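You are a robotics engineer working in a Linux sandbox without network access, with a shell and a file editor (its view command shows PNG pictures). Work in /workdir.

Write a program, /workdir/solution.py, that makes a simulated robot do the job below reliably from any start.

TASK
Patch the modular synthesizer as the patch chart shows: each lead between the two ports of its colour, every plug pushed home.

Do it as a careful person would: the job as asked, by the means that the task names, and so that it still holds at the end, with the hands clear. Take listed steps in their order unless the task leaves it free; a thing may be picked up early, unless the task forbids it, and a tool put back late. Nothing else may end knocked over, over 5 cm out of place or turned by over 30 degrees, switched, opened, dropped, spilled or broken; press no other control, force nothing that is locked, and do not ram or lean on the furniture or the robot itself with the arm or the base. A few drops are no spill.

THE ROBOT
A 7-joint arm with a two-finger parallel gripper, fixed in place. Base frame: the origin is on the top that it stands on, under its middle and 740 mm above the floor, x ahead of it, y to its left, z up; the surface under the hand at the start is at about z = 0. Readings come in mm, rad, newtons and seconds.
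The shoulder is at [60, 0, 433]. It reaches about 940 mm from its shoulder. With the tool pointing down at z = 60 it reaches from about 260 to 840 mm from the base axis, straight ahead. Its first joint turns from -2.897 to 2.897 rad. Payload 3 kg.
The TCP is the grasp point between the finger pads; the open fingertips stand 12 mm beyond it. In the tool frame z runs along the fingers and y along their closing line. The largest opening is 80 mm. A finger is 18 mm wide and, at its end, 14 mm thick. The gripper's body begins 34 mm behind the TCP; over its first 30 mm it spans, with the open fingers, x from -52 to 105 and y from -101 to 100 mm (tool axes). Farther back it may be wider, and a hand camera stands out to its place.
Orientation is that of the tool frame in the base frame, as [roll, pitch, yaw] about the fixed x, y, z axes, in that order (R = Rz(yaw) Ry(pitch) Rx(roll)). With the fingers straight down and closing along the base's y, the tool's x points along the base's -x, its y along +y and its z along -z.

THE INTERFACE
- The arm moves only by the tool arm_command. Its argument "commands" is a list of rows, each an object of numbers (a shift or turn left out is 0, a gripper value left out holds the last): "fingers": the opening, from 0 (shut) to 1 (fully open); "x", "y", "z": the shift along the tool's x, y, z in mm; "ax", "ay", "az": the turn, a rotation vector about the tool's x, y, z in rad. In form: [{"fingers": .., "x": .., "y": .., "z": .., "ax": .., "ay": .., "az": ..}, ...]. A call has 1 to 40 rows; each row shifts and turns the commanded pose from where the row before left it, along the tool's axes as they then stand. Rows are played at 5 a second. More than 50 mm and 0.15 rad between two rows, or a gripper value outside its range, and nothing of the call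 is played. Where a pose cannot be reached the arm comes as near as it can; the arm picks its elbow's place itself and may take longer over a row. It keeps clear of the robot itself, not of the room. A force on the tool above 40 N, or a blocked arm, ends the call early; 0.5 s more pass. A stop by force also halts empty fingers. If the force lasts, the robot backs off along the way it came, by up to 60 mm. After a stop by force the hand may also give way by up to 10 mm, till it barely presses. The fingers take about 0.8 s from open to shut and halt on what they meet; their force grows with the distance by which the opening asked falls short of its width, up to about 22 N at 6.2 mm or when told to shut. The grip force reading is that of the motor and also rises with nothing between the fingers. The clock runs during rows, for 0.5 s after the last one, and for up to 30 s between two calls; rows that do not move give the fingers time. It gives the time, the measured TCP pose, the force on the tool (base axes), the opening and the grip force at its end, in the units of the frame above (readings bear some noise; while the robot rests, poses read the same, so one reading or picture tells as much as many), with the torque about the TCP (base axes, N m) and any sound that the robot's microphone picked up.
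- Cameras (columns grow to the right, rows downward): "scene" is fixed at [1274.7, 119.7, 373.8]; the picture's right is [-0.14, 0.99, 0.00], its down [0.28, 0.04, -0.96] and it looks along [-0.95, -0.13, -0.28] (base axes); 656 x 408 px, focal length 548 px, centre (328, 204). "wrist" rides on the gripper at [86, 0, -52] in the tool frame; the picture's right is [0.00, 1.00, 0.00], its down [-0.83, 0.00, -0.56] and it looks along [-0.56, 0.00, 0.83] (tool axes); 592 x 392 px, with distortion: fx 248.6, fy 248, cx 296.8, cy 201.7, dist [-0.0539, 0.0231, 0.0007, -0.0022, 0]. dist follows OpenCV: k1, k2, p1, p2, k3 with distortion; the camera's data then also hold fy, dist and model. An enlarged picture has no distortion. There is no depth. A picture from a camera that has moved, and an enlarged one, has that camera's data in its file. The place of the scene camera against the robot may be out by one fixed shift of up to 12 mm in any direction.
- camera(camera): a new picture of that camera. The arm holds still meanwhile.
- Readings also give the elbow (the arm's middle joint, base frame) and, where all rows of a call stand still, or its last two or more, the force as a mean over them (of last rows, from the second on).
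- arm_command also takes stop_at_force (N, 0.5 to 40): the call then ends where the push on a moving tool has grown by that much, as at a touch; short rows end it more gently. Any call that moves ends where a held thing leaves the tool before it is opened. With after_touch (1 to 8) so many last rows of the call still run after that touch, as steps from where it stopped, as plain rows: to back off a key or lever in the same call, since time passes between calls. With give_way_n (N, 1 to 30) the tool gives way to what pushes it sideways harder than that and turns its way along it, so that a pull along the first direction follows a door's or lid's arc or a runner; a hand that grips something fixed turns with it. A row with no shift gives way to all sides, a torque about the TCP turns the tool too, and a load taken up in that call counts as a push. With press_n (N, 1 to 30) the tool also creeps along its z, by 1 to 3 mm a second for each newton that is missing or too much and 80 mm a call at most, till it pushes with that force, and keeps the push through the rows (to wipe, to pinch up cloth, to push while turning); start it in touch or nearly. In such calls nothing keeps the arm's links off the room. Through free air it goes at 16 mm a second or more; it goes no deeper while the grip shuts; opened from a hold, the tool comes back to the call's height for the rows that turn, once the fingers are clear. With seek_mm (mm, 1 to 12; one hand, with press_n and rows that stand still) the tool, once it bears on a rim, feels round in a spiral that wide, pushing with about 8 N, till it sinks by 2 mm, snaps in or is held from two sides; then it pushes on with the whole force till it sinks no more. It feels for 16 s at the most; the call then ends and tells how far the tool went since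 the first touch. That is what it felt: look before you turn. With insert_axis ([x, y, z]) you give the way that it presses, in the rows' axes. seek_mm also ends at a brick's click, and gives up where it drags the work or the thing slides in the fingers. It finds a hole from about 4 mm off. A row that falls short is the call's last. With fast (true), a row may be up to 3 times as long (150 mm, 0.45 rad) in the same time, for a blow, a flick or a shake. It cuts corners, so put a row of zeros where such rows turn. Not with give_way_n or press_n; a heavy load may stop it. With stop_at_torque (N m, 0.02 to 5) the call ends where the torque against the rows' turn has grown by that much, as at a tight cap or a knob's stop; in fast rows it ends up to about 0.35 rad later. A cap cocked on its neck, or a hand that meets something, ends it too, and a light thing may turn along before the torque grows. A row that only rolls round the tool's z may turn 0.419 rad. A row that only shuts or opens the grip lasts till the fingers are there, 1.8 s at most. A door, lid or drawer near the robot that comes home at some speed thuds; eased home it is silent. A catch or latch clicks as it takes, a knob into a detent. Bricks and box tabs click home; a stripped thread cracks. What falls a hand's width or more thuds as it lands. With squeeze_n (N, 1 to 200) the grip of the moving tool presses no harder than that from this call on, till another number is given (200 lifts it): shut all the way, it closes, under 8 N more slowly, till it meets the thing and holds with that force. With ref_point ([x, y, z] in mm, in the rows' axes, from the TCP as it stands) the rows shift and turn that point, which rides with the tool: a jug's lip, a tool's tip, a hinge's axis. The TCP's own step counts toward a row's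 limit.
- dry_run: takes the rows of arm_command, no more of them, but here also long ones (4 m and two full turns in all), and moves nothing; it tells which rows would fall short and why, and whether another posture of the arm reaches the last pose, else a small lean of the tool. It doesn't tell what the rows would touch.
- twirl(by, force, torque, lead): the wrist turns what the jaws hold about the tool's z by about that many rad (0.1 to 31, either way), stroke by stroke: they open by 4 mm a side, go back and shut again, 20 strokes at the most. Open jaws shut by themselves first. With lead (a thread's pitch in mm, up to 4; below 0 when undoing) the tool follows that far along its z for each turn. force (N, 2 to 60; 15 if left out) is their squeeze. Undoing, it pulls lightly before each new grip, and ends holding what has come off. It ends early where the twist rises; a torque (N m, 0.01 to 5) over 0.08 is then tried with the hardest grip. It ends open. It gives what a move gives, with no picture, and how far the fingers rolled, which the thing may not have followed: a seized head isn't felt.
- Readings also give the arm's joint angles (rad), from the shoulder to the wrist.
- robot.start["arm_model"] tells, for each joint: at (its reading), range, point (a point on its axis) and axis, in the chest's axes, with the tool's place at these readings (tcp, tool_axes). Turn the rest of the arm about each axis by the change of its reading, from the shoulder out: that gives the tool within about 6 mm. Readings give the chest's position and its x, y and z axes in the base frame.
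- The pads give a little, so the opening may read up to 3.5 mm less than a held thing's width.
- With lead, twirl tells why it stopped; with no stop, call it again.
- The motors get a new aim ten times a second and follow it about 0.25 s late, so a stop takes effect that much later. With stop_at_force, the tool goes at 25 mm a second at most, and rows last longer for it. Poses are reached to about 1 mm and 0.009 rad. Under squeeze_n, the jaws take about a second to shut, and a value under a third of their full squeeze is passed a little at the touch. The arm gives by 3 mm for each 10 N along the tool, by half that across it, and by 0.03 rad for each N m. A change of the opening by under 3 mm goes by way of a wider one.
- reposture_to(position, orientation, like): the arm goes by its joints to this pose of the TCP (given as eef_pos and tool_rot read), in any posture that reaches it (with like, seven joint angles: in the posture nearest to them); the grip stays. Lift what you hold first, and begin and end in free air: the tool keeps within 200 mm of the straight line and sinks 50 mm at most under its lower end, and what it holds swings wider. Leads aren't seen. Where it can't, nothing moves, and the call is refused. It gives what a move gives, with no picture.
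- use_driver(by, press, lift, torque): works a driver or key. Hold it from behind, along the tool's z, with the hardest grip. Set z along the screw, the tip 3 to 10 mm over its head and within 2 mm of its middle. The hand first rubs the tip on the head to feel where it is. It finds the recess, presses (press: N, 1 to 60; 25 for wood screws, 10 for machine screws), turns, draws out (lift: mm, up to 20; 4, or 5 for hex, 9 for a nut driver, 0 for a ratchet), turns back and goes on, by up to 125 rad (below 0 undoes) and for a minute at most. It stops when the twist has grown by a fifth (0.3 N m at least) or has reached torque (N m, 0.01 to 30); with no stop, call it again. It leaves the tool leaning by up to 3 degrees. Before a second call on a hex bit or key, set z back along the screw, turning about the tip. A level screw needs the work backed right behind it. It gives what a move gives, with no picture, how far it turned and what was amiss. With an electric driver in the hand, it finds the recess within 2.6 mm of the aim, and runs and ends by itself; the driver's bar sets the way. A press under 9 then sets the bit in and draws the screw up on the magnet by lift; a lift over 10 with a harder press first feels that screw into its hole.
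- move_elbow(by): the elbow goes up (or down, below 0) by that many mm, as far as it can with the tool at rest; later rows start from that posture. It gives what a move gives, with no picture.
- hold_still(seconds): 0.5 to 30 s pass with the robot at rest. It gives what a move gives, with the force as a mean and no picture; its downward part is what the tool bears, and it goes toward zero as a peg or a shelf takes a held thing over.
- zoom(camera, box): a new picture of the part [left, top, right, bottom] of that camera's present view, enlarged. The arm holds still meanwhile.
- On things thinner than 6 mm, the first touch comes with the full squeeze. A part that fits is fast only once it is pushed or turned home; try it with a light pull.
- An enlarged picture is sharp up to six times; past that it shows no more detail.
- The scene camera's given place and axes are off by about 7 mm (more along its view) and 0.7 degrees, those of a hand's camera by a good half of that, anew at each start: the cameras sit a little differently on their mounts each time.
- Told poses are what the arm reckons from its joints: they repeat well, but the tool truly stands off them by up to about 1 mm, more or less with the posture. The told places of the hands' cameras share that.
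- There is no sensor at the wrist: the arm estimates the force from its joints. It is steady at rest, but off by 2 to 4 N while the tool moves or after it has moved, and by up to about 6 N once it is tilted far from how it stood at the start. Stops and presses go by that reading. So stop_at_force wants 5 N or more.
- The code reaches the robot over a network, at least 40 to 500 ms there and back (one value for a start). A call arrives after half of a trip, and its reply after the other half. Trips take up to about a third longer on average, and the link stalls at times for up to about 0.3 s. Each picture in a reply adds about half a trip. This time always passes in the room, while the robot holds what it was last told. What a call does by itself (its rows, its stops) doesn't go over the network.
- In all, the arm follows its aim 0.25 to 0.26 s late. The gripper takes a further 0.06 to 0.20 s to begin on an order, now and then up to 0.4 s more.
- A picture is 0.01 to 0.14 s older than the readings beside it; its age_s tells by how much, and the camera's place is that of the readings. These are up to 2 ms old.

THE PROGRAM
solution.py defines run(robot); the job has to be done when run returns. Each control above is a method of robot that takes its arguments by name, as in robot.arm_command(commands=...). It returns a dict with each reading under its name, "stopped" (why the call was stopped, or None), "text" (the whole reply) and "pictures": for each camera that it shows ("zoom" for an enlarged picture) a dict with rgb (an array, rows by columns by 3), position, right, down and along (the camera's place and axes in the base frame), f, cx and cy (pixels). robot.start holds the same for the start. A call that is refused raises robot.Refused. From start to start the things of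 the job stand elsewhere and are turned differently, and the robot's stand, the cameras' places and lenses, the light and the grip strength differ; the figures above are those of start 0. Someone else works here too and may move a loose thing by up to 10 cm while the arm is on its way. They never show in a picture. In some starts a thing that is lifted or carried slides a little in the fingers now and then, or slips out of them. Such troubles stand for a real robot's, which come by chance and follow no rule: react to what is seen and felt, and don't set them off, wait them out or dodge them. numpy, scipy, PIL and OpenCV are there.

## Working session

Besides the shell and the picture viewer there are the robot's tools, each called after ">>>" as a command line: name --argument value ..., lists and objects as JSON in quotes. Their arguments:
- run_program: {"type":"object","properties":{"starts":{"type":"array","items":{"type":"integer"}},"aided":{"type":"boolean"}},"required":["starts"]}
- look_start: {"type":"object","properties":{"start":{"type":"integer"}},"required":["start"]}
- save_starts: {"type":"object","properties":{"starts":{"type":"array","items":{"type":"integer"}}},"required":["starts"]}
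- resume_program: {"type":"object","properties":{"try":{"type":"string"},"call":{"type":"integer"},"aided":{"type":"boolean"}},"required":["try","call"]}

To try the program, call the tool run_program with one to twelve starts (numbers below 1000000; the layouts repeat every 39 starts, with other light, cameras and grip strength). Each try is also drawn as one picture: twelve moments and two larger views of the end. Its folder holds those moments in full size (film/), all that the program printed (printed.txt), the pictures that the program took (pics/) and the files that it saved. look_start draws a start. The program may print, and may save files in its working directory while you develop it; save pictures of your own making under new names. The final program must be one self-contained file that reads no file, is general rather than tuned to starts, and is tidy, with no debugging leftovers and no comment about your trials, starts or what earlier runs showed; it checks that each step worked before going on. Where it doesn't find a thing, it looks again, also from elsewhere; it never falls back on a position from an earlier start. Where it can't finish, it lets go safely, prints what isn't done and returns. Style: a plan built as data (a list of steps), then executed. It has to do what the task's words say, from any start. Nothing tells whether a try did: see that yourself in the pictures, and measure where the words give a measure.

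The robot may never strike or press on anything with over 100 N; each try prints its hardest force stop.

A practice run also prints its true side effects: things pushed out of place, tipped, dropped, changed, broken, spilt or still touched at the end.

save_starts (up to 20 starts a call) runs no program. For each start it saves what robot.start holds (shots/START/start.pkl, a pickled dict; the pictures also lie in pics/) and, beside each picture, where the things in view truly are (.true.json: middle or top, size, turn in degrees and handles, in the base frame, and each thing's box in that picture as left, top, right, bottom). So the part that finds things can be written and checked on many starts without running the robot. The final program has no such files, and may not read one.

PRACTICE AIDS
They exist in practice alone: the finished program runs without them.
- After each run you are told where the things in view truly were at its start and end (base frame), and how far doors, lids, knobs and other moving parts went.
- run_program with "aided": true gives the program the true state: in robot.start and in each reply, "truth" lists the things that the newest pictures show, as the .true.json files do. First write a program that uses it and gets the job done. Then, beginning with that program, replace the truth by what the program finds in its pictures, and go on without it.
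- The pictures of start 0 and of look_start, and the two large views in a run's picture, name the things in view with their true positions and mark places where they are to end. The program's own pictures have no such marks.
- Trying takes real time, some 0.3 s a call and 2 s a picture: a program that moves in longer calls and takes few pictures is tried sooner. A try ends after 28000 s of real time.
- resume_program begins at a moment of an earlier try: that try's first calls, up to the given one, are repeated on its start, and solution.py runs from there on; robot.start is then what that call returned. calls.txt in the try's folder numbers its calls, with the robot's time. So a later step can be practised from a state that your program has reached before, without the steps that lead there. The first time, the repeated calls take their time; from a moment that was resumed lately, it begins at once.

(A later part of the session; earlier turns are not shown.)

```bash
cd /workdir && cat src/f_job.py
```

```text
# ---------------------------------------------------------------- the job

Step = namedtuple("Step", "action arguments")


class Job:
    """What is known of the scene, and the actions that the plan's steps name."""

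    def __init__(self, robot):
        self.arm = Arm(robot)
        self.panel = self.pattern = self.chart = self.gains = None
        self.bench = None      # where the panel first stood, square to the mat and the shelf
        self.biases = [np.zeros(3)]  # by how much the seated plugs seemed to be off their jacks
        self.patch = {}        # colour -> its two ports
        self.filled = {}       # port -> how many pops had been heard when its plug was last known to be home
        self.cables = {}       # colour -> points on that lead, as far as the last look showed it
        self.whereabouts = {}  # colour -> where its loose plugs are expected
        self.failed = defaultdict(list)  # port -> routes that didn't work
        self.fumbles = Counter()         # colour -> how often its plug wasn't caught, as the lead lies now
        self.shifts = Counter()          # colour -> how often it was to be laid anew; poorer grips will do then
        self.clearings = Counter()       # port -> how often another lead was to be moved off it
        self.inspected = False           # whether all ports were looked at since a lead was last touched

    def jack(self, port):
        return self.panel.place(jack_spot(port))

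    def anchors(self, colour):
        return [self.jack(port) for port in self.patch[colour] if port in self.filled]

    @property
    def backwards(self):
        return azimuth(self.panel.axes[:, 1])

    @property
    def table(self):
        return self.panel.at[2] - PANEL_HEIGHT if self.panel else 0.0

    def room(self, but=None):
        cables = [points for colour, points in self.cables.items() if colour != but]
        return Room(self.bench, self.panel, self.chart, self.table + MAT_THICKNESS, self.filled, cables)

    def in_free_air(self, points):
        """Which points lie where a lead can be."""
        gaps = Room(self.bench, self.panel, self.chart, self.table).gaps(points)
        return (gaps > 0.5) & (points[..., 2] < self.panel.at[2] + 170) & (self.chart.local(points)[..., 2] > 8)

    # -- looking

    def look_from(self, poses):
        """A view from each of the poses that is in reach; the arm comes and goes by way of a hub."""
        arm, views = self.arm, []
        first, last = (pose if pose.at[2] > HUB_HEIGHT else hub_for(pose, tilted=True) for pose in (poses[0], poses[-1]))
        if not arm.prepare([first, poses[0]], [*poses[1:], last], self.room()):
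            return [view for pose in poses for view in self.look_from([pose])] if len(poses) > 1 else []
        for pose in poses:
            arm.move(pose, opening=0)
            views.append(arm.look())
        arm.move(last)
        return views

    def look_at_panel(self, *places):
        """Views from these eyes in the panel's frame, each with its swing and pitch towards the back."""
        views = self.look_from([self.arm.looking(self.panel.place(eye), self.backwards + swing, pitch) for eye, swing, pitch in places])
        if len(views) < min(len(places), 3):
            raise Setback("too few views are in reach")
        return views

    def look_over(self, *spots):
        """Each colour's silhouettes in views along a zigzag from the first spot to the last; also takes stock."""
        local = self.panel.local(spots)
        y, height, pitch, nearest = (max(local[0, 1], -150) - 25, 215, 0.3, 330) if local[0, 1] < -60 else (-20, 275, 0.05, 365)
        xs = np.arange(-400, 400, 10)
        radii = np.linalg.norm(self.panel.place([[[x, y - out, 0] for x in xs] for out in (0, 75, 200)])[..., :2], axis=-1)
        xs = xs[(radii[:2].min(0) > nearest) & (radii.max(0) < 740)]
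        low = np.clip(local[:, 0].min() - 70, xs.min(), xs.max() - 150)
        high = np.clip(local[:, 0].max() + 70, low + 150, xs.max())
        xs = np.linspace(low, high, max(int(round((high - low) / 85)) + 1, 3))
        xs = xs[::-1] if self.panel.local(self.arm.pose.at)[0] > xs.mean() else xs
        views = self.look_at_panel(*(((x, y - 75 * (k % 2), height + 15 * (k % 2)), 0, pitch + 0.2 * (k % 2)) for k, x in enumerate(xs)))
        return self.take_stock(views)

    def take_stock(self, views):
        """Note where the panel stands and the cables run, and revise which ports are filled where the views leave no doubt."""
        panel, spots = follow_panel(views, self.panel, self.pattern), [jack_spot(port) for port in PORTS]
        if np.linalg.norm(panel.place(spots) - self.panel.place(spots), axis=1).max() > 1.8:
            trace("MOVED", self.panel.local(panel.at), np.degrees(azimuth(panel.axes[:, 0] @ self.panel.axes)))  #DEV
            self.panel = panel
        silhouettes = {colour: [Silhouette(view, colour, self.gains) for view in views] for colour in self.patch}
        for colour, ports in self.patch.items():
            self.cables[colour] = find_cable(silhouettes[colour], self.in_free_air)
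            rises = [rise_in(silhouettes[colour], self.jack(port)) for port in ports]
            if any(r != np.inf for r in rises) or any(p in self.filled for p in ports): trace("rises", colour, *[r if r is None else round(r, 1) for r in rises])  #DEV
            for port, rise in zip(ports, rises):
                if rise is not None:
                    self.revise(colour, port, rise)
        return silhouettes

    def revise(self, colour, port, rise):
        """A plug pops as it comes out. If nothing was heard, it takes two looks to believe that it is gone."""
        if rise < 1.2:
            self.filled[port] = self.arm.pops
        elif rise > 2.8 and self.filled.get(port, np.inf) < self.arm.pops:
            trace("UNFILLED", colour, port, rise)  #DEV
            del self.filled[port]
            self.whereabouts[colour] = self.jack(port)
        elif rise == np.inf and port in self.filled:
            trace("DOUBT", colour, port)  #DEV
            self.filled[port] = -1

    def loose_end(self, colour):
        """Where the last look showed the free end of a lead that has one plug in, or the middle of any other."""
        cable, anchors = self.cables[colour], self.anchors(colour)
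        if len(cable) < 8:
            return self.whereabouts.get(colour, self.panel.place([0, -130, 0]))
        if len(anchors) == 1:
            return cable[np.argmax(lengths_along(cable, anchors[0] + UP * BODY_LENGTH))]
        return np.median(cable, axis=0)

    # -- survey

    def find_panel(self):
        """Find the panel roughly in the pictures at hand, or else by swivelling the hand; then look at it from above."""
        arm = self.arm
        matches = [match_panel(View(picture)) for picture in arm.robot.start["pictures"].values()]
        arm.move(arm.pose.at_height(max(arm.pose.at[2], HUB_HEIGHT)), opening=0)
        for swing, tilt in ((0, 0), (-0.9, 0.3), (0.9, 0.3), (0, 0.6)):
            if max(score for score, _ in matches) < 0.66:
                pose = Pose(arm.pose.at, hand_axes(azimuth(arm.pose.at) + np.pi + swing, tilt)).at_height(HUB_HEIGHT + 50)
                arm.move(pose)
                matches.append(match_panel(arm.look()))
        score, panel = max(matches, key=lambda match: match[0])
        trace("match", [m[0] for m in matches], panel and panel.at)  #DEV
        if score < 0.55:
            raise Setback("the synthesizer wasn't found")
        self.bench = self.panel = panel
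        views = self.look_from([arm.looking(panel.place([0, -40, 330]), azimuth(panel.at) + np.pi)])
        for score, panel in map(match_panel, views):
            trace("match", score, panel and panel.at)  #DEV
            if score > 0.6:
                self.bench = self.panel = panel
        return views

    def survey(self):
        arm = self.arm
        self.bench = self.panel = self.chart = None
        overhead = self.find_panel()
        ahead = self.look_at_panel(((90, -70, 300), 0.25, 0.65), ((0, -20, 330), 0, 0.75), ((-90, -70, 300), -0.25, 0.65))
        down = self.look_at_panel(((-130, -110, 270), -0.3, 0.15), ((0, -160, 290), 0, 0.15), ((130, -110, 270), 0.3, 0.15), ((0, -60, 290), 0, 0))
        self.panel = align_columns(overhead + down, self.panel)
        for reach in (14, 4):
            self.panel, arm.correction = adjust_panel(overhead + ahead + down, self.panel, arm.correction, reach)
        self.bench, self.gains, self.pattern = self.panel, white_gains(down, self.panel), panel_print(down, self.panel)
        face, readings = find_chart(ahead, self.panel), []
        for view in ahead:
            with contextlib.suppress(Setback):
                readings.append(read_chart(view, face, self.gains))
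        if not readings or any(patch != readings[0][0] for patch, _ in readings):
            raise Setback("the chart couldn't be read")
        self.patch, self.chart = readings[0]
        self.take_stock(down)
        self.whereabouts = {colour: self.loose_end(colour) for colour in self.patch}

    # -- one plug

    def search(self, colour, port):
        """The lead's loose plugs, and the views of them: first where they are expected, then all about the synthesizer."""
        def wanted(points):
            free = [np.linalg.norm(points - anchor - UP * 18, axis=-1) > 22 for anchor in self.anchors(colour)]
            return np.all([self.in_free_air(points), *free], axis=0)

        looked, places = [], [self.panel.place([x, y, 0]) for y in (-130, 0) for x in (0, -170, 170)]
        for _ in range(4):
            looked.append(self.whereabouts[colour])
            silhouettes = self.look_over(looked[-1], self.jack(port))[colour]
            plugs = [] if port in self.filled else [self.room().settled(plug) for plug in find_plugs(silhouettes, wanted)]
            self.whereabouts[colour] = np.mean([middle_of(plug) for plug in plugs], axis=0) if plugs else self.loose_end(colour)
            if plugs or port in self.filled:
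                break
            if distances(looked, self.whereabouts[colour]).min() < 40:
                if len(self.cables[colour]) > 25 and len(looked) > 1:
                    break
                self.whereabouts[colour] = places[np.argmax(distances(places, looked).min(1).clip(0, 120))]
        return plugs, silhouettes

    def pick(self, colour, route, silhouettes):
        arm, (_, plug, hand, held) = self.arm, route.grip
        arm.move(*route.descent[1:-1], opening=OPENING)
        nearest = sorted(silhouettes, key=lambda silhouette: np.linalg.norm(silhouette.view.pose.at - plug.front))[:3]
        closeup = Silhouette(arm.look(), colour, self.gains)
        closer, shares = fit_plug(nearest + [closeup], plug)
        trace("pick", colour, self.panel.local(plug.front), plug.axis @ self.panel.axes, "refit", closer.front - plug.front, shares, "held", held.front)  #DEV
        # The fingers or the cable may hide much of the plug from so near; then its colour has to show where it was.
        shift = np.linalg.norm(closer.front - plug.front)
        in_place = shift < 2 and (closeup.inset(plug.front - np.outer([4, 10, 16, 22], plug.axis)) > 1).sum() >= 3
        if not (shares[-1] > 0.5 and shift < 8 or in_place):
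            raise Setback(f"the {colour} plug isn't where it was seen")
        closer = self.room().settled(closer) if shares[-1] > 0.5 else plug
        hand = Pose(closer.front, axes_from(closer.axis, hand.axes[:, 1])) @ Pose(plug.front, axes_from(plug.axis, hand.axes[:, 1])).inverse() @ hand
        arm.move(before(hand, 14), step=25)
        if not arm.feel(hand, force=12, step=5) and not arm.feel(hand, force=10, step=3) and arm.miss(hand) > 2.5:
            raise Setback(f"something lay in the hand's way to the {colour} plug")
        snapshot(self, "grip")  #DEV
        arm.fingers(0)
        trace("grip", arm.opening, arm.pose.at - hand.at)  #DEV
        if not 8.7 < arm.opening < 12:
            raise Setback(f"the fingers missed the {colour} plug's barrel")

    def check_hold(self, colour):
        if self.arm.opening < 7:
            raise Setback(f"the {colour} plug slipped out of the fingers")

    def measure(self, colour, nominal, last, pressed):
        """The plug in the tool frame; as it was last, if a lead or the case hides it."""
        self.check_hold(colour)
        seen, score = fit_held(*self.arm.look_between_fingers(nominal.front - nominal.axis * 10), nominal, pressed)
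        return seen if score > 0.36 else last

    def insert(self, colour, jack, route, room):
        """Feel for the jack and push the plug in; tells whether it snapped home, if it went in at all.

        Further tries aim nearer and farther, the way that the camera judges worst.
        """
        arm, nominal, side = self.arm, route.grip.held, route.side
        jack, held = jack + np.median(self.biases, axis=0), nominal
        for attempt, offset in enumerate((-0.4, -0.4, -4.5, 4)):
            held, aim = self.measure(colour, nominal, held, attempt > 0), jack + side * offset
            if held.axis @ nominal.axis < 0.96 or not np.isfinite(room.crowding([hand_over(held, aim - UP * 8, side)])[0]):
                raise Setback(f"the {colour} plug has slid too far in the fingers")
            arm.move(hand_over(held, aim + UP * 7, side), step=12)
            arm.move(hand_over(held, aim + UP * 2.5, side), step=8)
            snapshot(self, "aim")  #DEV
            sank, snapped = arm.press_down(11, 4.5)
            if sank and not snapped:
                _, snapped = arm.press_down(18, 1)
            self.check_hold(colour)
            off = arm.pose.place(held.front) - jack
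            trace("seek", off @ self.panel.axes, snapped, "bias", np.median(self.biases, axis=0) @ self.panel.axes)  #DEV
            if snapped:
                self.biases.append(np.median(self.biases, axis=0) + (off * [1, 1, 0]).clip(-1.5, 1.5))
                return True
            stands = arm.pose.carry(self.measure(colour, nominal, held, True))
            off = stands.front - jack
            trace("stands", off @ self.panel.axes, stands.axis)  #DEV
            if sank and -3 < off[2] < 9.5 and np.linalg.norm(off[:2]) < 6 and stands.axis[2] < -0.97:
                return self.push_again(colour, jack, route, off[2])
            arm.move(arm.pose.shifted(UP * max(TIP_LENGTH + 9 - off[2], 9)), step=12)
        raise Setback(f"the {colour} plug didn't find its jack")

    def push_again(self, colour, jack, route, rise):
        """Take a new, unstrained grip of a plug that stands about `rise` above home, and push."""
        arm, nominal = self.arm, route.grip.held
        arm.fingers(BARREL_RADIUS * 2 + 7)
        arm.move(hand_over(nominal, jack + UP * (max(rise, 3) - TIP_LENGTH), route.side), step=8)
        arm.fingers(0)
        self.check_hold(colour)
        return arm.press_down(22, 1)[1]

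    def put_back(self, route, room, carried):
        """Take a plug that is still in the fingers back to where it lay."""
        arm = self.arm
        arm.fingers(0)
        if arm.opening < 2:
            return
        if route.lift and carried:
            arm.back_along(route.carry)
            if not arm.prepare(route.lift[::-1], [], room):
                return arm.move(*route.carry[1:3], route.carry[2].shifted(-UP * 90), step=20)
        arm.back_along([route.grip.hand.shifted(UP * 4)] + (route.lift or route.carry))

    def bring(self, colour, jack, route, room):
        """Carry the gripped plug to the jack and insert it, or else put it back."""
        arm, carried = self.arm, False
        try:
            if route.lift:
                arm.move(*route.lift, step=30)
                if not arm.prepare(route.carry + route.leaving[:1], route.leaving[1:], room):
                    raise Setback("the way to the jack is out of reach")
                carried = True
                arm.move(route.carry[1], step=25)
            snapshot(self, "carry")  #DEV
            arm.move(*route.carry[2 if route.lift else 0:], step=18)
            return self.insert(colour, jack, route, room)
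        except Setback as setback:  #DEV
            trace("TROUBLE", setback)  #DEV
            snapshot(self, "setback")  #DEV
            self.put_back(route, room, carried)  #DEV
            raise  #DEV
        except Setback:
            self.put_back(route, room, carried)
            raise

    def plug_in(self, colour, port):
        known, self.inspected = set(self.filled), False
        plugs, silhouettes = self.search(colour, port)
        arm, jack = self.arm, self.jack(port)
        if port in self.filled:
            return
        if known - set(self.filled):
            raise Setback("a plug has come out again")
        for other, cable in self.cables.items():
            if other != colour and (distances(cable, [jack + UP * 3, jack + UP * 10]).min(1) < 9).sum() > 1:
                self.clearings[port] += 1
                if self.clearings[port] % 3 and self.shift_cable(other, jack, backwards=self.clearings[port] % 3 == 1 + port.row):
                    raise Setback(f"the {other} lead lay over the jack")
        (partner,), room, cable = set(self.patch[colour]) - {port}, self.room(but=colour), self.cables[colour]
        grips = [grip for plug in plugs for grip in grips_for(plug, cable, room, [other for other in plugs if other is not plug])]
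        grips = [grip for grip in grips if grip.cost < 12 * (1 + self.shifts[colour]) and self.fumbles[colour] < 2]
        route = Planner(arm.linkage, room, jack, self.jack(partner), partner in self.filled, self.failed[port]).best_route(grips)
        if route is None:
            self.fumbles[colour] = 0
            self.shifts[colour] += 1
            self.shift_cable(colour, self.loose_end(colour))
            raise Setback(f"no {colour} plug lay where it could be taken")
        self.failed[port].append(route)
        ahead = (route.descent, route.lift) if route.lift else (route.descent + route.carry + route.leaving[:1], route.leaving[1:])
        if not arm.prepare(*ahead, room):
            raise Setback("the way to the plug is out of reach")
        self.fumbles[colour] += 1
        self.pick(colour, route, silhouettes)
        self.fumbles[colour] = 0
        home = self.bring(colour, jack, route, room)
        if route.lift:
            self.whereabouts[colour] = jack + unit((route.carry[2].at - route.side * 55 - jack) * [1, 1, 0]) * 150
        if not home:
            raise Setback(f"the {colour} plug went in without a snap")
        arm.lean_down(2, 2, 0, 0, -4)  # the snap may come just short of the stop
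        self.filled[port] = arm.pops
        self.failed[port].pop()
        snapshot(self, "in")  #DEV
        self.withdraw()
        snapshot(self, "done")  #DEV

    def shift_cable(self, colour, spot, backwards=False):
        """Pinch a lead near the spot and move it as far as its slack allows; tells whether the hand found a way to it.

        A patched lead goes up and back or else forwards, and any other to the mat in front.
        """
        arm, room = self.arm, self.room(but=colour)
        tops = [anchor + UP * BODY_LENGTH for anchor in self.anchors(colour)]
        x, y, _ = self.panel.local(np.mean(tops or [spot], axis=0))
        patched = [x, y + 70, 110] if backwards else [x, -100, 20]
        wish = self.panel.place(patched if len(tops) == 2 else [np.clip(x * 0.6, -110, 110), -185, -25])
        for path in shifts_for(self.cables[colour], spot, tops, wish, room):
            if arm.prepare(path, [hub_for(path[-1])], room):
                trace("shift", colour, self.panel.local(path[2].at), self.panel.local(path[-1].at), "swing %.1f" % swing_between(path[2], path[-1]))  #DEV
                arm.move(path[1], opening=OPENING)
                arm.feel(path[2].shifted(-UP), force=8, step=10)
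                arm.fingers(0)
                trace("pinch", arm.opening)  #DEV
                if arm.opening > 1:
                    arm.feel(*path[3:], force=7)
                    self.whereabouts[colour] = arm.pose.at
                return True
        return False

    def shed_cable(self, attempt, start, room):
        """Give a cable that has caught on the fingers some slack, and step aside from it: each time another way."""
        arm = self.arm
        pull = arm.pose.at - start.at
        slack = arm.pose.shifted(-pull * min(25 / (np.linalg.norm(pull) + 1e-6), 1))
        away, across = level(azimuth(-slack.axes[:, 2])), slack.axes[:, 1]
        steps = [slack.shifted(by) for by in (UP * 45, away * 45, across * 25 + UP * 15, UP * 15 - across * 25)]
        steps = [step for step in steps if np.isfinite(room.crowding_along([slack, step]))] or [slack]
        arm.feel(slack, steps[attempt % len(steps)], force=8)

    def withdraw(self):
        """Let go and rise to a hub. A light pull would drag the synthesizer, so the hand feels its way among the leads."""
        arm, room = self.arm, self.room()
        arm.fingers(OPENING - 5)
        for attempt in range(8):
            start = arm.pose
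            if self.chart is None or start.at[2] > HUB_HEIGHT - 20:
                return
            cost, way = min(((cost + arm.strain(way, room), way) for cost, way in ways_out(start, room)), key=lambda item: item[0])
            trace("  withdraw", attempt, cost)  #DEV
            way = way if np.isfinite(cost) else [before(start, 20), before(start, 20).shifted(UP * 50)]
            with contextlib.suppress(Setback):
                if start.at[2] >= ABOVE_LEADS - 5 and arm.prepare([way[-1] if np.isfinite(cost) else hub_for(start)] * 2, [], room):
                    return
                if not arm.feel(*way[:3], force=max(6, 2 * attempt - 2)):
                    snapshot(self, "snag")  #DEV
                    self.shed_cable(attempt, start, room)
                elif np.isfinite(cost):
                    arm.move(way[-1], step=35)

    def inspect(self):
        """Look at every port from the front and from above; once more if that raises a doubt."""
        known = dict(self.filled)
        self.take_stock(self.look_at_panel(
            ((130, -130, 190), 0.3, 0.55), ((45, -170, 160), 0, 0.75), ((-45, -170, 160), 0, 0.75), ((-130, -130, 190), -0.3, 0.55),
            ((-60, -50, 270), 0, 0.1), ((60, -50, 270), 0, 0.1)))
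        self.inspected = all(pops >= known.get(port, 0) for port, pops in self.filled.items())

    def is_done(self, step):
        if step.action == "plug_in":
            return step.arguments[1] in self.filled
        return self.inspected if step.action == "inspect" else bool(self.patch)


def build_plan(patch):
    """A step for each plug: from right to left along the back row, so that no lead blocks a jack behind it."""
    plan = []
    for colour in sorted(patch, key=lambda colour: max((port.row, port.column) for port in patch[colour]), reverse=True):
        ports = sorted(patch[colour], key=lambda port: (port.row, abs(jack_spot(port)[0])), reverse=True)
        plan += [Step("plug_in", (colour, port)) for port in ports]
    return plan + [Step("inspect", ())]


def execute(job, plan, most_tries):
    """Always go on with the plan's first step that isn't done, or has come undone; gives the steps left undone."""
    tries = Counter()
    while step := next((step for step in plan if not job.is_done(step) and tries[step] < most_tries), None):
        tries[step] += 1
        try:
            checkpoint(job, step)  #DEV
            getattr(job, step.action)(*step.arguments)
        except Setback as setback:
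            trace("SETBACK", setback)  #DEV
            snapshot(job, "setback")  #DEV
            print(f"{step.action}: {setback}")
            job.withdraw()
    return [step for step in plan if not job.is_done(step)]


def run(robot):
    job = Job(robot)
    if execute(job, [Step("survey", ())], 4):
        print("Not done: no lead is patched, as the synthesizer or its chart couldn't be made out.")
        return
    left = execute(job, build_plan(job.patch), 12)
    for step in left:
        print("Not done:", step.action, *step.arguments)
    if not left:
        print("All the leads are patched.")
```

```bash
cd /workdir && cat src/c_plugs.py; cat dev/build.sh dev/hooks.py dev/mock.py dev/sum.sh
```

```text
# ---------------------------------------------------------------- plugs

class Silhouette:
    """One colour's patches in one view."""

    def __init__(self, view, colour, gains):
        self.view = view
        doubled = cv2.resize(view.rgb, None, fx=2, fy=2, interpolation=cv2.INTER_CUBIC)
        field = colour_field(doubled, colour, gains, (view.focal[0] / 10) ** 2)
        self.field = cv2.GaussianBlur(field, (0, 0), 0.8) / 2

    def inset(self, points):
        """How far inside the patches the points appear, in mm at their own distance."""
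        pixels, depth = self.view.project(points)
        spots = np.moveaxis(pixels[..., ::-1] * 2 + 0.5, -1, 0)
        return map_coordinates(self.field, spots, order=1, mode="nearest") * depth / self.view.focal[0]

    def seen_inset(self, points):
        """The same, but not a number where the view doesn't show the points."""
        return np.where(self.view.shows(self.view.project(points)[0]), self.inset(points), np.nan)

    def sight_lines(self, spots, step):
        """For each of these places in the field, a row of points along its ray."""
        return self.view.pose.at + self.view.rays((spots - 0.5) / 2)[:, None] * np.arange(60, 500, step)[:, None]


def find_cable(silhouettes, wanted):
    """Points on the lead: where the middle of a thin patch in one view falls on such patches in the others."""
    found = [np.zeros((0, 3))]
    for silhouette in silhouettes:
        field = silhouette.field
        spots = np.argwhere((field > 0.2) & (field < 12) & (field > cv2.dilate(field, np.ones((3, 3))) - 0.2))
        if len(spots):
            spots = spots[np.unique(spots // 10, axis=0, return_index=True)[1]]
            points = silhouette.sight_lines(spots[::1 + len(spots) // 400, ::-1], 2)
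            insets = np.array([other.seen_inset(points) for other in silhouettes])
            hits, misses = ((insets > -0.3) & (insets < 7)).sum(0), (insets < -1).sum(0)
            score = (hits - misses + np.nansum(np.clip(insets, -1, 2), 0) / 100) * (wanted(points) & (hits >= 3 + misses))
            found.append(points[np.arange(len(points)), score.argmax(1)][score.max(1) > 0])
    points = np.vstack(found)
    points = points[np.unique(points // 6, axis=0, return_index=True)[1]]
    return points[(distances(points, points) < 12).sum(1) > 2] if len(points) else points


def outline(plug, eye):
    """Points on the plug's outline as seen from `eye`, and which of them aren't hidden by the barrel."""
    sight = eye - middle_of(plug)
    facing = unit(sight) @ plug.axis
    across = sight - plug.axis * (sight @ plug.axis)
    near = unit(across)
    side = np.cross(plug.axis, near)
    back = np.r_[np.linspace(1.5, BARREL_LENGTH - 2, 8), BARREL_LENGTH + np.array([3, 5.5, 8])]
    radius = np.where(back < BARREL_LENGTH, BARREL_RADIUS, np.interp(back, [BARREL_LENGTH, BODY_LENGTH], RELIEF_RADII))
    lean = np.minimum(radius / np.linalg.norm(across), 0.9)
    middles = plug.front - np.outer(back, plug.axis) + np.outer(radius * lean, near)
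    widths = np.outer(radius * np.sqrt(1 - lean ** 2), side)
    bulge = -np.sign((eye - plug.front) @ plug.axis)
    rim = [plug.front + BARREL_RADIUS * (bulge * np.cos(a) * near + np.sin(a) * side)
           for a in (-0.9, -0.7, -0.5, 0.5, 0.7, 0.9)]
    clear = (back < BARREL_LENGTH) | ((back - BARREL_LENGTH) * np.sqrt(1 - facing ** 2) > 4.5 * abs(facing) + 1)
    return np.vstack([middles + widths, middles - widths, rim]), np.r_[clear, clear, [True] * len(rim)]


def nudged(plug, x):
    """The plug shifted by x[:3] and turned about its middle by x[3:6]."""
    axis = turn(x[3:6]) @ plug.axis
    return Plug(middle_of(plug) + x[:3] + axis * BARREL_LENGTH / 2, axis)


def fit_plug(silhouettes, plug):
    """Fit the plug's outline to the views. Also gives the share of the outline that matches in each."""
    def errors(guess):
        result = []
        for silhouette in silhouettes:
            points, clear = outline(guess, silhouette.view.pose.at)
            result.append(np.where(clear, silhouette.seen_inset(points), np.nan))
        return np.array(result)

    def misfit(x):
        return np.r_[np.nan_to_num(errors(nudged(plug, x)) - x[6]).ravel(), x[:3] / 30, x[3:6] / 2, x[6] * 3]

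    x = np.zeros(7)
    for scale in (1.5, 0.4):
        x = least_squares(misfit, x + 1e-3, loss="cauchy", f_scale=scale, x_scale=[1] * 3 + [0.07] * 3 + [1],
                          max_nfev=25).x
    error = np.abs(errors(nudged(plug, x)) - x[6])
    return nudged(plug, x), (error < 0.9).sum(1) / np.maximum(np.isfinite(error).sum(1), 15)


def sphere_directions(count):
    k = np.arange(count) + 0.5
    z = 1 - 2 * k / count
    return np.column_stack([np.sqrt(1 - z * z) * np.cos(2.39996 * k), np.sqrt(1 - z * z) * np.sin(2.39996 * k), z])


def thickness_at(points, silhouettes):
    """How many views show each point, and its least and greatest inset; of several views, one may mislead."""
    insets = np.sort([silhouette.seen_inset(points) for silhouette in silhouettes], axis=0)
    count = np.isfinite(insets).sum(0)
    greatest = np.take_along_axis(insets, np.maximum(count - 2, 0)[None], 0)[0]
    return count, np.where(count > 3, insets[1], insets[0]), greatest


def profile_misfit(fronts, axes, silhouettes):
    """How far the thickness along each of these plugs is from a plug's, with nothing ahead and the cable behind."""
    backs = np.array([-6, -3, 0, 3, 7, 13, 19, 23, 30, 35, 42])
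    profile = np.array([-3, -3, 0, 2.7, 4.7, 4.7, 4.7, 4.7, 3, 2.4, 1.7])
    count, least, _ = thickness_at(fronts[..., None, :] - axes[..., None, :] * backs[:, None], silhouettes)
    return np.where(count > 1, np.abs(np.clip(least, -3, 4.7) - profile), 2.5).sum(-1)


def plug_at(seed, silhouettes, wanted):
    """The plug that fits best round this point, if any fits well."""
    axes = sphere_directions(600)
    fronts = seed + axes[:, None] * np.arange(4, 24, 3)[:, None]
    misfits, fits = profile_misfit(fronts, axes[:, None], silhouettes), []
    while len(fits) < 4 and misfits.min() < 20:
        a, s = np.unravel_index(np.argmin(misfits), misfits.shape)
        plug, shares = fit_plug(silhouettes, Plug(fronts[a, s], axes[a]))
        misfit = profile_misfit(*plug, silhouettes)
        trace("  cand", seed, plug.front, plug.axis, shares, misfits[a, s], misfit)  #DEV
        sound = np.sort(shares)[-3:].mean() > 0.7 and misfit < 18 and wanted(plug.front - np.outer([-8, 0, BARREL_LENGTH], plug.axis)).all()
        fits.append(((shares.mean() - misfit / 40) * sound, plug))
        misfits[axes @ axes[a] > 0.88] = np.inf
    score, plug = max(fits, key=lambda fit: fit[0], default=(0, None))
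    return plug if score > 0 else None


def find_plugs(silhouettes, wanted):
    """The plugs that the views agree on, among the places for which `wanted` holds."""
    seeds = []
    for silhouette in silhouettes:
        spots = peaks(silhouette.field, 1.8, 10)
        if len(spots):
            points = silhouette.sight_lines(spots, 1.5)
            count, least, greatest = thickness_at(points, silhouettes)
            thick = np.where(wanted(points) & (count > 2) & (greatest < BARREL_RADIUS + 2.5), least, -9)
            seeds += [(t.max(), p[np.argmax(t)]) for t, p in zip(thick, points) if t.max() > 3]
    plugs, tried = [], []
    for _, seed in sorted(seeds, key=lambda item: -item[0]):
        middles = [middle_of(plug) for plug in plugs]
        if len(tried) < 25 and distances(tried, seed).min(initial=99) > 9 and distances(middles, seed).min(initial=99) > 18:
            tried.append(seed)
            plug = plug_at(seed, silhouettes, wanted)
            if plug and distances(middles, middle_of(plug)).min(initial=99) > 9:
                plugs.append(plug)
    return plugs


def rise_in(silhouettes, jack):
    """How far above home a plug stands in the jack: infinite if there is none, and None if the views don't tell."""
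    insets = np.array([silhouette.seen_inset(jack + UP * np.array([[15], [20], [24]])).max() for silhouette in silhouettes])
    if (insets < 0).sum() >= 3 and not (insets > 2.5).sum() >= 2:
        return np.inf
    showing = [silhouette for silhouette, inset in zip(silhouettes, insets) if inset > 2.5]
    if len(showing) < 2:
        return None
    plug, shares = max((fit_plug(showing, Plug(jack + UP * rise, -UP)) for rise in (0, 6)), key=lambda fit: fit[1].sum())
    trace("  rise", plug.front - jack, plug.axis, shares)  #DEV
    upright = np.linalg.norm((middle_of(plug) - jack)[:2]) < 3.5 and plug.axis[2] < -0.95
    rise = (plug.front - jack)[2]
    # A cable across the plug's foot makes it look raised; one view of the foot settles that.
    foot = np.nanmax([silhouette.seen_inset(jack + unit((silhouette.view.pose.at - jack) * [1, 1, 0]) * 4.6 + UP * [[2.5]])[0]
                      for silhouette in silhouettes] + [-1])
    return rise if upright and np.sort(shares)[-2] > 0.65 and (rise < 2.5 or foot < 0) else None


def plug_edges(plug, eye):
    """Points on the edges of a plug that lies in the xz plane, their outward directions and their weights."""
    sight = unit(eye - middle_of(plug))
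    facing, near = sight @ plug.axis, unit((sight - plug.axis * (sight @ plug.axis)) * [1, 0, 1])
    hidden = BARREL_RADIUS * abs(facing) / np.sqrt(1 - facing ** 2)
    sides = [(along, BARREL_RADIUS) for along in np.linspace(-1.5, 2 - BARREL_LENGTH, 8)]
    sides += [(along, TIP_RADIUS) for along in (2, 5, 8, 11) if facing > 0 or along > hidden + 1]
    sides += [(-BARREL_LENGTH - back, np.interp(back, [0, BODY_LENGTH - BARREL_LENGTH], RELIEF_RADII))
              for back in (2, 5, 8) if facing < 0 or back > hidden + 1]
    edges = [([along, 0, side * radius], [0, 0, side], 0.6) for along, radius in sides for side in (-1, 1)]
    if facing > 0 or TIP_LENGTH > hidden + 3:
        edges.append(([TIP_LENGTH, 0, 0], [1, 0, 0], 2))
    # Where the front face shows, its far rim is the outline and its near rim a faint extra edge.
    face = unit(eye - plug.front) @ plug.axis
    extra = np.interp(face, [0.12, 0.25], [0, 0.7])
    for along, half, weight in ((-BARREL_LENGTH, 1, 1), (0, -1 if face > 0 else 1, 1), (0, 1, extra)):
        for angle in np.linspace(-1.05, 1.05, 7) if half > 0 else (-1.1, -0.8, -0.55, -0.45, 0.55, 0.8, 1.1):
            rim = np.array([0, half * np.cos(angle), np.sin(angle)])
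            edges.append((rim * BARREL_RADIUS + [along, 0, 0], [half * np.sqrt(1 - facing ** 2), *(-half * facing * rim[1:])], weight))
    points, normals, weights = (np.array(column, float) for column in zip(*edges))
    axes = np.array([plug.axis, near, [0, 1, 0]])
    return plug.front + points @ axes, normals @ axes, weights / (weights.sum() - 4 * extra)


def fit_held(view, hand, held, pressed):
    """The plug between the fingers, in the tool frame, and how well the picture's edges bear it out."""
    eye, logs = hand.local(view.pose.at), np.log(view.rgb.astype(np.float32) + 12)
    near = unit((eye - held.front - held.axis * ((eye - held.front) @ held.axis)) * [1, 0, 1])
    axes = np.array([held.axis, near, [0, 1, 0]])
    # A shift towards the camera barely shows, so it has to be well borne out.
    leeway = np.array([4, 1.2, 1.2] if held.axis[0] > 0 else [0.6, 3, 1.2])

    def turned(angle):
        axis = held.axis * np.cos(angle) + near * np.sin(angle)
        return Plug(held.front + (axis - held.axis) * GRIP_SPOT, axis)

    def best_shift(angle, shifts, image, width):
        points, normals, weights = plug_edges(turned(angle), eye)
        pixels = [view.project(hand.place(points + normals * side * width + (shifts @ axes)[:, None]))[0].astype(np.float32) for side in (-1, 1)]
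        inner, outer = (cv2.remap(image, p[..., 0], p[..., 1], cv2.INTER_LINEAR, borderMode=cv2.BORDER_REPLICATE) for p in pixels)
        contrast = np.linalg.norm(inner - outer, axis=-1)
        oddness = np.hypot(np.linalg.norm(shifts / leeway, axis=1), np.hypot(0.3, min(angle / 0.1, 2.5)))
        scores = (contrast / (contrast + 0.35)) @ weights - (0.02 if pressed else 0.04) * oddness
        return scores.max(), angle, shifts[np.argmax(scores)]

    angle, shift = 0.3 * (held.axis[0] > 0), np.zeros(3)
    for spans, counts, blur, width in (((0.6, 9, 6, 1.2), (21, 23, 15, 5), 2.0, 0.55), ((0.08, 1.2, 1.2, 0.4), (9, 9, 9, 5), 1.2, 0.3),
                                       ((0.03, 0.4, 0.5, 0.12), (9, 9, 9, 5), 1.0, 0.2)):
        turns, *steps = (np.linspace(-span, span, count) for span, count in zip(spans, counts))
        shifts, image = shift + np.array(list(itertools.product(*steps))), cv2.GaussianBlur(logs, (0, 0), blur)
        score, angle, shift = max((best_shift(angle + by, shifts, image, width) for by in turns), key=lambda fit: fit[0])
    trace("held", shift, np.degrees(angle), score)  #DEV
    global _edges; _edges = view.project(hand.place(plug_edges(turned(angle), eye)[0] + shift @ axes))[0]  #DEV
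    trust = 1 - 0.65 * np.exp(-((shift[1] + angle * (GRIP_SPOT + TIP_LENGTH)) / 4) ** 2)  # small ones are mostly noise
    plug = turned(angle * trust)
    return Plug(plug.front + shift * [1, trust, 0] @ axes, plug.axis), score


#!/bin/bash
# dev/build.sh dev "snap names" [run_folder call] | final
cd /workdir
if [ "$1" = final ]; then cat src/[a-z]_*.py | grep -v '#DEV$' > solution.py
else cat src/[a-z]_*.py dev/hooks.py > solution.py; echo "SNAPS = '$2'.split()" >> solution.py
 if [ -n "$3" ]; then echo "RESUME = ('$3', $4)" >> solution.py; else echo "RESUME = None" >> solution.py; fi; fi
python3 -c "import ast;ast.parse(open('solution.py').read())" && wc -l solution.py
# ---- development hooks
import time, traceback, pickle, os
np.set_printoptions(precision=2, suppress=True, linewidth=200)
LIMIT, MOST = 1500, 6
_lines = []; _count = [0]; _t0 = time.time(); _calls = [0]
def trace(*a):
    _lines.append(" ".join(str(round(float(x), 3) if isinstance(x, (float, np.floating)) else x) for x in a).replace("array", "").replace("np.float64", ""))
    open("log.txt", "w").write("\n".join(_lines) + "\n")
def snapshot(job, name):
    if name not in SNAPS or job.panel is None: return
    r = job.arm.robot; pic = r.start["pictures"]["scene"]; P = job.panel.place([0, -50, 20]); d = P - pic["position"]; H, W = pic["rgb"].shape[:2]
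    z = d @ pic["along"]; u = pic["cx"] + pic["f"] * (d @ pic["right"]) / z; v = pic["cy"] + pic["f"] * (d @ pic["down"]) / z
    w = min(W, 520 * pic["f"] / z); h = w * H / W; u = np.clip(u, w / 2, W - w / 2); v = np.clip(v, h / 2, H - h / 2)
    im = r.zoom(camera="scene", box=[float(x) for x in (u - w / 2, v - h / 2, u + w / 2, v + h / 2)])["pictures"]["zoom"]["rgb"]
    _count[0] += 1; cv2.imwrite("s%02d_%s.png" % (_count[0], name), im[:, :, ::-1]); trace("snap", _count[0], name)
def _plain(x):
    if isinstance(x, dict): return {_plain(k): _plain(v) for k, v in x.items()}
    if isinstance(x, (Pose, Plug, Port)): return (type(x).__name__, tuple(x))
    if isinstance(x, (list, tuple)): return type(x)(_plain(v) for v in x)
    return x
def _rich(x):
    if isinstance(x, dict): return {_rich(k): _rich(v) for k, v in x.items()}
    if isinstance(x, tuple) and len(x) == 2 and isinstance(x[0], str) and x[0] in ("Pose", "Plug", "Port"): return globals()[x[0]](*x[1])
    if isinstance(x, (list, tuple)): return type(x)(_rich(v) for v in x)
    return x
_steps = []
def checkpoint(job, step):
    _steps.append(step)
    if job.arm.state["clock"] > LIMIT or _steps.count(step) > MOST: raise RuntimeError("dev limit")
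    trace("STEP", step.action, *[a if isinstance(a, str) else "%d%s" % (a[0], "FB"[a[1]]) if isinstance(a, Port) else a for a in step.arguments], job.arm.state["clock"], "call", _calls[0])
    state = {k: v for k, v in vars(job).items() if k not in ("arm", "failed", "fumbles", "clearings", "shifts")}
    pickle.dump(dict(job=_plain(state), correction=job.arm.correction, state={k: v for k, v in job.arm.state.items() if k != "pictures"}), open("state%04d.pkl" % _calls[0], "wb"))
class Counting:
    def __init__(self, robot, start): self._r, self.start, self.Refused = robot, start, robot.Refused
    def __getattr__(self, name):
        def call(**k):
            try: reply = getattr(self._r, name)(**k)
            finally: _calls[0] += 1
            if "heard" in reply["text"] and "press_n" not in k: trace("HEARD", [l for l in reply["text"].split("\n") if "heard" in l])
            return reply
        return call
_run, _Job = run, Job
def run(robot):
    global Job
    try:
        if RESUME:
            folder, call = RESUME; saved = pickle.load(open("/workdir/runs/%s/state%04d.pkl" % (folder, call), "rb")); _calls[0] = call
            start = pickle.load(open("/workdir/runs/%s/start.pkl" % folder, "rb"))
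            def Job(r):
                job = _Job(r); vars(job).update(_rich(saved["job"])); job.arm.correction = saved["correction"]; job.arm.state = saved["state"]
                return job
        else: start = robot.start
        pickle.dump(dict(start), open("start.pkl", "wb"))
        _run(Counting(robot, start))
    except Exception: trace(traceback.format_exc())
    trace("real time", time.time() - _t0)
"""offline mock: kinematics + planning only. usage: mock.py starts..."""
exec(open('/workdir/dev/offline.py').read())
VERB=os.environ.get('V')
def trace(*a):
    if a[0]=='  refused': return
    if a[0] in ('route','SETBACK','     try') or VERB: print('   ',*[round(float(x),2) if isinstance(x,(float,np.floating)) else x for x in a])
def snapshot(*a): pass
def checkpoint(*a): pass
PATCH=dict(red=((0,0),(1,0)),orange=((4,1),(5,0)),yellow=((1,1),(3,0)),green=((0,1),(2,0)),blue=((2,1),(4,0)),purple=((3,1),(5,1)))
U=dict(yellow=-220,blue=-132,purple=-44,red=44,green=132,orange=220)
class Fake:
    class Refused(Exception): pass
    def __init__(s,st): s.start=st; s.L=Linkage(st); s.q=np.array([st['joint angles']]); s.t=0; s.n=0; s.w=80; s.worst=9
    def state(s):
        at,ax,_,_=s.L.forward(s.q); return dict(eef_pos=at[0],tool_rot=Rotation.from_matrix(ax[0]).as_euler('xyz'),stopped=None,text='heard: snap',clock=s.t,gripper_width=9.6,ft_force=[0,0,0],**{'joint angles':s.q[0]})
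    def arm_command(s,commands,**o):
        at,ax,_,_=s.L.forward(s.q); p=Pose(at[0],ax[0])
        if 'press_n' in o: p=p.shifted(-UP*16.5); s.t+=4
        for r in commands:
            p=p@Pose(np.array([r.get(k,0) for k in 'xyz']),turn([r.get(k,0) for k in ('ax','ay','az')]))
            for _ in range(2): s.q=s.L.towards(s.q,p)[0]
            s.worst=min(s.worst,s.L.margins(s.q)[0]); s.t+=.2; s.check()
        s.t+=.8; return s.state()
    def check(s):
        _,_,p,d=s.L.forward(s.q); B=s.L.BALLS; balls=B[:,:4]@p[:,[2,3,5,6]]+B[:,4:6]@d[:,[3,5]]; s.shelf=min(getattr(s,'shelf',999),(box_distance(s.panel.local(balls[0]),SHELF_LOW,SHELF_HIGH)-B[:,6]).min())
    def reposture_to(s,position,orientation,like):
        pl=s.L.forward(np.linspace(s.q[0],like,31))[0]; stray=np.linalg.norm(pl-np.linspace(pl[0],pl[-1],31),axis=1).max()
        if stray>110: print(' refused %.0f'%stray,end=''); raise s.Refused()
        s.q=np.array([like]); s.n+=1; s.t+=5; return s.state()
def bez(P,n=45):
    t=np.linspace(0,1,n)[:,None]; return (1-t)**3*P[0]+3*t*(1-t)**2*P[1]+3*t*t*(1-t)*P[2]+t**3*P[3]
def mock(start,rng):
    st=pickle.load(open('/workdir/shots/%d/start.pkl'%start,'rb')); o,F=layout(start); panel=Pose(o,F); r=Fake(st); r.panel=panel; job=Job(r)
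    job.arm.look=lambda:None
    r.check(); print('shelf at start %.0f'%r.shelf); job.arm.move(job.arm.pose.at_height(350)); job.bench=job.panel=panel
    n0=len(job.look_from([job.arm.looking(panel.place([0,-40,330]),azimuth(o)+np.pi)]))
    n1=len(job.look_at_panel(((90, -70, 300), 0.25, 0.65), ((0, -20, 330), 0, 0.75), ((-90, -70, 300), -0.25, 0.65)))
    n2=len(job.look_at_panel(((-130, -110, 270), -0.3, 0.15), ((0, -160, 290), 0, 0.15), ((130, -110, 270), 0.3, 0.15), ((0, -60, 290), 0, 0)))
    print('survey views',n0,n1,n2,'shelf %.0f'%r.shelf); r.shelf=999
    n=F@unit([rng.uniform(-.09,.03),-.86,.5]); job.chart=Pose(panel.place([rng.uniform(45,80),rng.uniform(242,251),160]),axes_from(n,np.cross(UP,n)))
    job.patch={c:tuple(Port(*p) for p in v) for c,v in PATCH.items()}
    job.whereabouts={c:panel.place([u,-140,-42]) for c,u in U.items()}
    loose={}; shapes={}
    def note_cables(views):
        for c,u in U.items():
            a=job.anchors(c)
            if (c,len(a)) not in shapes:
                if not a:
                    loose[c]=[Plug(panel.place([u+d,-74,-40.5]),F[:,1]) for d in (-22,22)]
                    shapes[c,0]=panel.place(bez(np.array([[u-22,-76,-42],[u-28,-275,-44],[u+28,-275,-44],[u+22,-76,-42]]),60))
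                elif len(a)==1:
                    tr=turn(UP*rng.uniform(-.25,.25))@unit((job.whereabouts[c]-a[0])*[1,1,0]); at=a[0]+tr*rng.uniform(125,175); inc=np.radians(rng.uniform(22,42))
                    l=panel.local(at); at[2]=(57 if abs(l[0])<179 and -41<l[1]<83 else 11)+1.5; ax=turn(UP*rng.uniform(-.5,.5))@tr*np.cos(inc)-UP*np.sin(inc)
                    loose[c]=[Plug(at-ax*14,ax)]; shapes[c,1]=bez(np.array([at-ax*14,at-ax*130,a[0]+UP*190+np.cross(UP,tr)*rng.uniform(-70,70),a[0]]))
                else:
                    f=F[:,1]*rng.uniform(-50,70); shapes[c,2]=bez(np.array([a[0],a[0]+UP*150+f,a[1]+UP*150+f,a[1]]))
            job.cables[c]=shapes[c,len(a)]
        if len(views)<3: print('views',len(views))
        return {c:[c] for c in U}
    job.take_stock=note_cables; job.measure=lambda c,h,l,p:h
    def pick(colour,route,s): job.arm.move(*route.descent[1:])
    job.pick=pick
    def shift(c,spot,**k): raise Setback('shift '+c)
    job.shift_cable=shift
    global find_plugs
    find_plugs=lambda s,w:loose[s[0]]
    for step in build_plan(job.patch):
        t=time.time(); r.worst=9; t0=r.t
        if step.arguments: print('%-6s %d%s'%(step.arguments[0],step.arguments[1][0],'FB'[step.arguments[1][1]]),end='')
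        try: getattr(job,step.action)(*step.arguments)
        except Setback as e:
            print('  FAIL',e)
            if step.arguments: job.filled[step.arguments[1]]=0; job.whereabouts[step.arguments[0]]=job.jack(step.arguments[1])-F[:,1]*150
        if r.worst<.08 or time.time()-t>12: print('       margin %.2f cpu %.1f'%(r.worst,time.time()-t))
    print('sim time',round(r.t),'repostures',r.n,'shelf gap',round(r.shelf))
if __name__=='__main__':
    for s in sys.argv[1:]:
        print('== start',s); mock(int(s),np.random.default_rng(int(s)))
#!/bin/bash
# compact log: dev/sum.sh RUN_startN [width]
grep -v '  cand\|  move\|^read\|^adjust\|^match\|^follow\|  prepare\|^chart\|  reposture\|^  rise\|  withdraw\|^rises\|^held\|^pick\|^grip\|^  File\|^    \|^Traceback\|^$\|^ \[\|^snap.*\(aim\|done\|grip\)' /workdir/runs/$1/log.txt | python3 -c "
import sys,re
out=''
for l in sys.stdin:
    l=l.strip()
    if l.startswith('STEP'): w=l.split(); out+='\n'+(w[2][0].upper()+w[3] if w[1]=='plug_in' else w[1])+' t%s c%s:'%(w[-3].split('.')[0],w[-1]); continue
    if l.startswith('route s'): w=l.split(); l='s%s l%s c%s h%s'%(w[2],w[6],w[8],l.split()[-1].strip('.]'))
    elif l.startswith('press'):
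        m=re.search(r'touch: \[(.*?)\]',l); l='p%s%s%s(%s)'%(l.split()[1],'S' if 'sank' in l else 'F' if 'limit' in l else '-','!' if 'snap' in l else '',m.group(1).split(',')[-1].strip() if m else '')
    elif l.startswith('seek'): l='off'+re.sub(r'(\.\d)\d',r'\1',re.sub(r' +',' ',l[5:l.index(']')+1]))
    elif l.startswith('snap'): l='[s%s]'%l.split()[1]
    else: l='{'+re.sub(r' +',' ',l.replace('; the commanded pose is now the measured one',''))[:170]+'}'
    out+=' '+l
print(out)" | cut -c1-${2:-700}
```

```bash
cd /workdir && (V=1 timeout 500 python3 dev/mock.py 11 > /tmp/m11.txt 2>&1 &) ; V=1 timeout 500 python3 dev/mock.py 4 > /tmp/m4.txt 2>&1; sleep 5; grep -B14 FAIL /tmp/m11.txt | cut -c1-220; echo; grep -B14 FAIL /tmp/m4.txt | cut -c1-220
```

```text
      move [552. -80. 350.] 20 miss 0.0 F 0 [ 0.    0.18 -0.44  2.14  0.84  1.4   0.73] dq 0.00
      move [552. -80. 172.] 4 miss 0.0 F 0 [-0.06  0.58 -0.36  2.08  1.06  1.29  0.42] dq 0.00
      move [ 478. -134.  187.] 3 miss 0.0 F 0 [-0.23  0.59 -0.42  2.12  0.98  1.54  0.27] dq 0.00
      move [404. -79. 172.] 3 miss 0.0 F 0 [-0.07  0.35 -0.46  2.51  0.99  1.19  0.22] dq 0.00
      move [ 330. -134.  187.] 3 miss 0.0 F 0 [-0.25  0.42 -0.56  2.48  0.82  1.46  0.07] dq 0.01
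      move [ 330. -134.  350.] 4 miss 0.0 F 0 [-0.16 -0.33 -0.65  2.63  0.42  1.4   0.65] dq 0.02
    route slant 40 skew -0 lean 30 cost 11.7 grip 3.0 n 234 via [  26. -150.   74.] [  5. -30.  28.]
      prepare 0.4 [1.02 1.13 1.39] 16
      move [399.   6. 350.] 4 miss 0.0 F 0 [ 0.06 -0.37 -0.41  2.73  0.72  1.17  0.83] dq 0.00
      move [399.   6.  28.] 8 miss 0.0 F 0 [ 0.05  0.77 -0.29  2.41  1.44  1.07 -0.05] dq 0.01
      move [399.   6. 350.] 12 miss 0.0 F 0 [ 0.1  -0.37 -0.46  2.73  0.71  1.16  0.84] dq 0.01
      prepare inf [inf inf inf] 0
    TROUBLE the way to the jack is out of reach
      move [399.   6.  32.] 18 miss 0.0 F 0 [ 0.09  0.76 -0.33  2.41  1.45  1.09 -0.04] dq 0.01
  FAIL the way to the jack is out of reach

yellow 1B      prepare 0.56 [1.07 1.42 1.44] 14
      move [491. -80. 350.] 21 miss 0.0 F 0 [-0.26  0.01 -0.21  2.34  0.77  1.34  0.72] dq 0.00
      move [491. -80. 172.] 4 miss 0.0 F 0 [-0.28  0.45 -0.17  2.29  0.98  1.17  0.38] dq 0.00
      move [ 412. -133.  186.] 3 miss 0.0 F 0 [-0.45  0.46 -0.26  2.31  0.86  1.43  0.23] dq 0.01
      move [334. -77. 172.] 3 miss 0.0 F 0 [-0.34  0.23 -0.28  2.7   0.89  1.08  0.18] dq 0.01
      move [334. -77. 350.] 4 miss 0.0 F 0 [-0.37 -0.4  -0.32  2.75  0.56  1.36  0.67] dq 0.01
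    route slant 43 skew 12 lean 40 cost 14.9 grip 2.6 n 257 via [  48. -143.   74.] [  9. -28.  28.]
      prepare 0.72 [1.34 1.35 1.36] 22
      move [307.  10. 350.] 8 miss 0.0 F 0 [-0.09 -0.31 -0.11  2.64  0.26  1.58  0.3 ] dq 0.00
      move [307.  10.  28.] 8 miss 0.0 F 0 [-0.23  0.69 -0.03  2.59  1.26  0.78 -0.19] dq 0.01
      move [307.  10. 350.] 12 miss 0.0 F 0 [-0.07 -0.31 -0.12  2.64  0.26  1.58  0.3 ] dq 0.01
      prepare inf [inf inf inf] 0
    TROUBLE the way to the jack is out of reach
      move [307.  10.  32.] 18 miss 0.0 F 0 [-0.21  0.68 -0.05  2.6   1.26  0.8  -0.19] dq 0.00
  FAIL the way to the jack is out of reach
```

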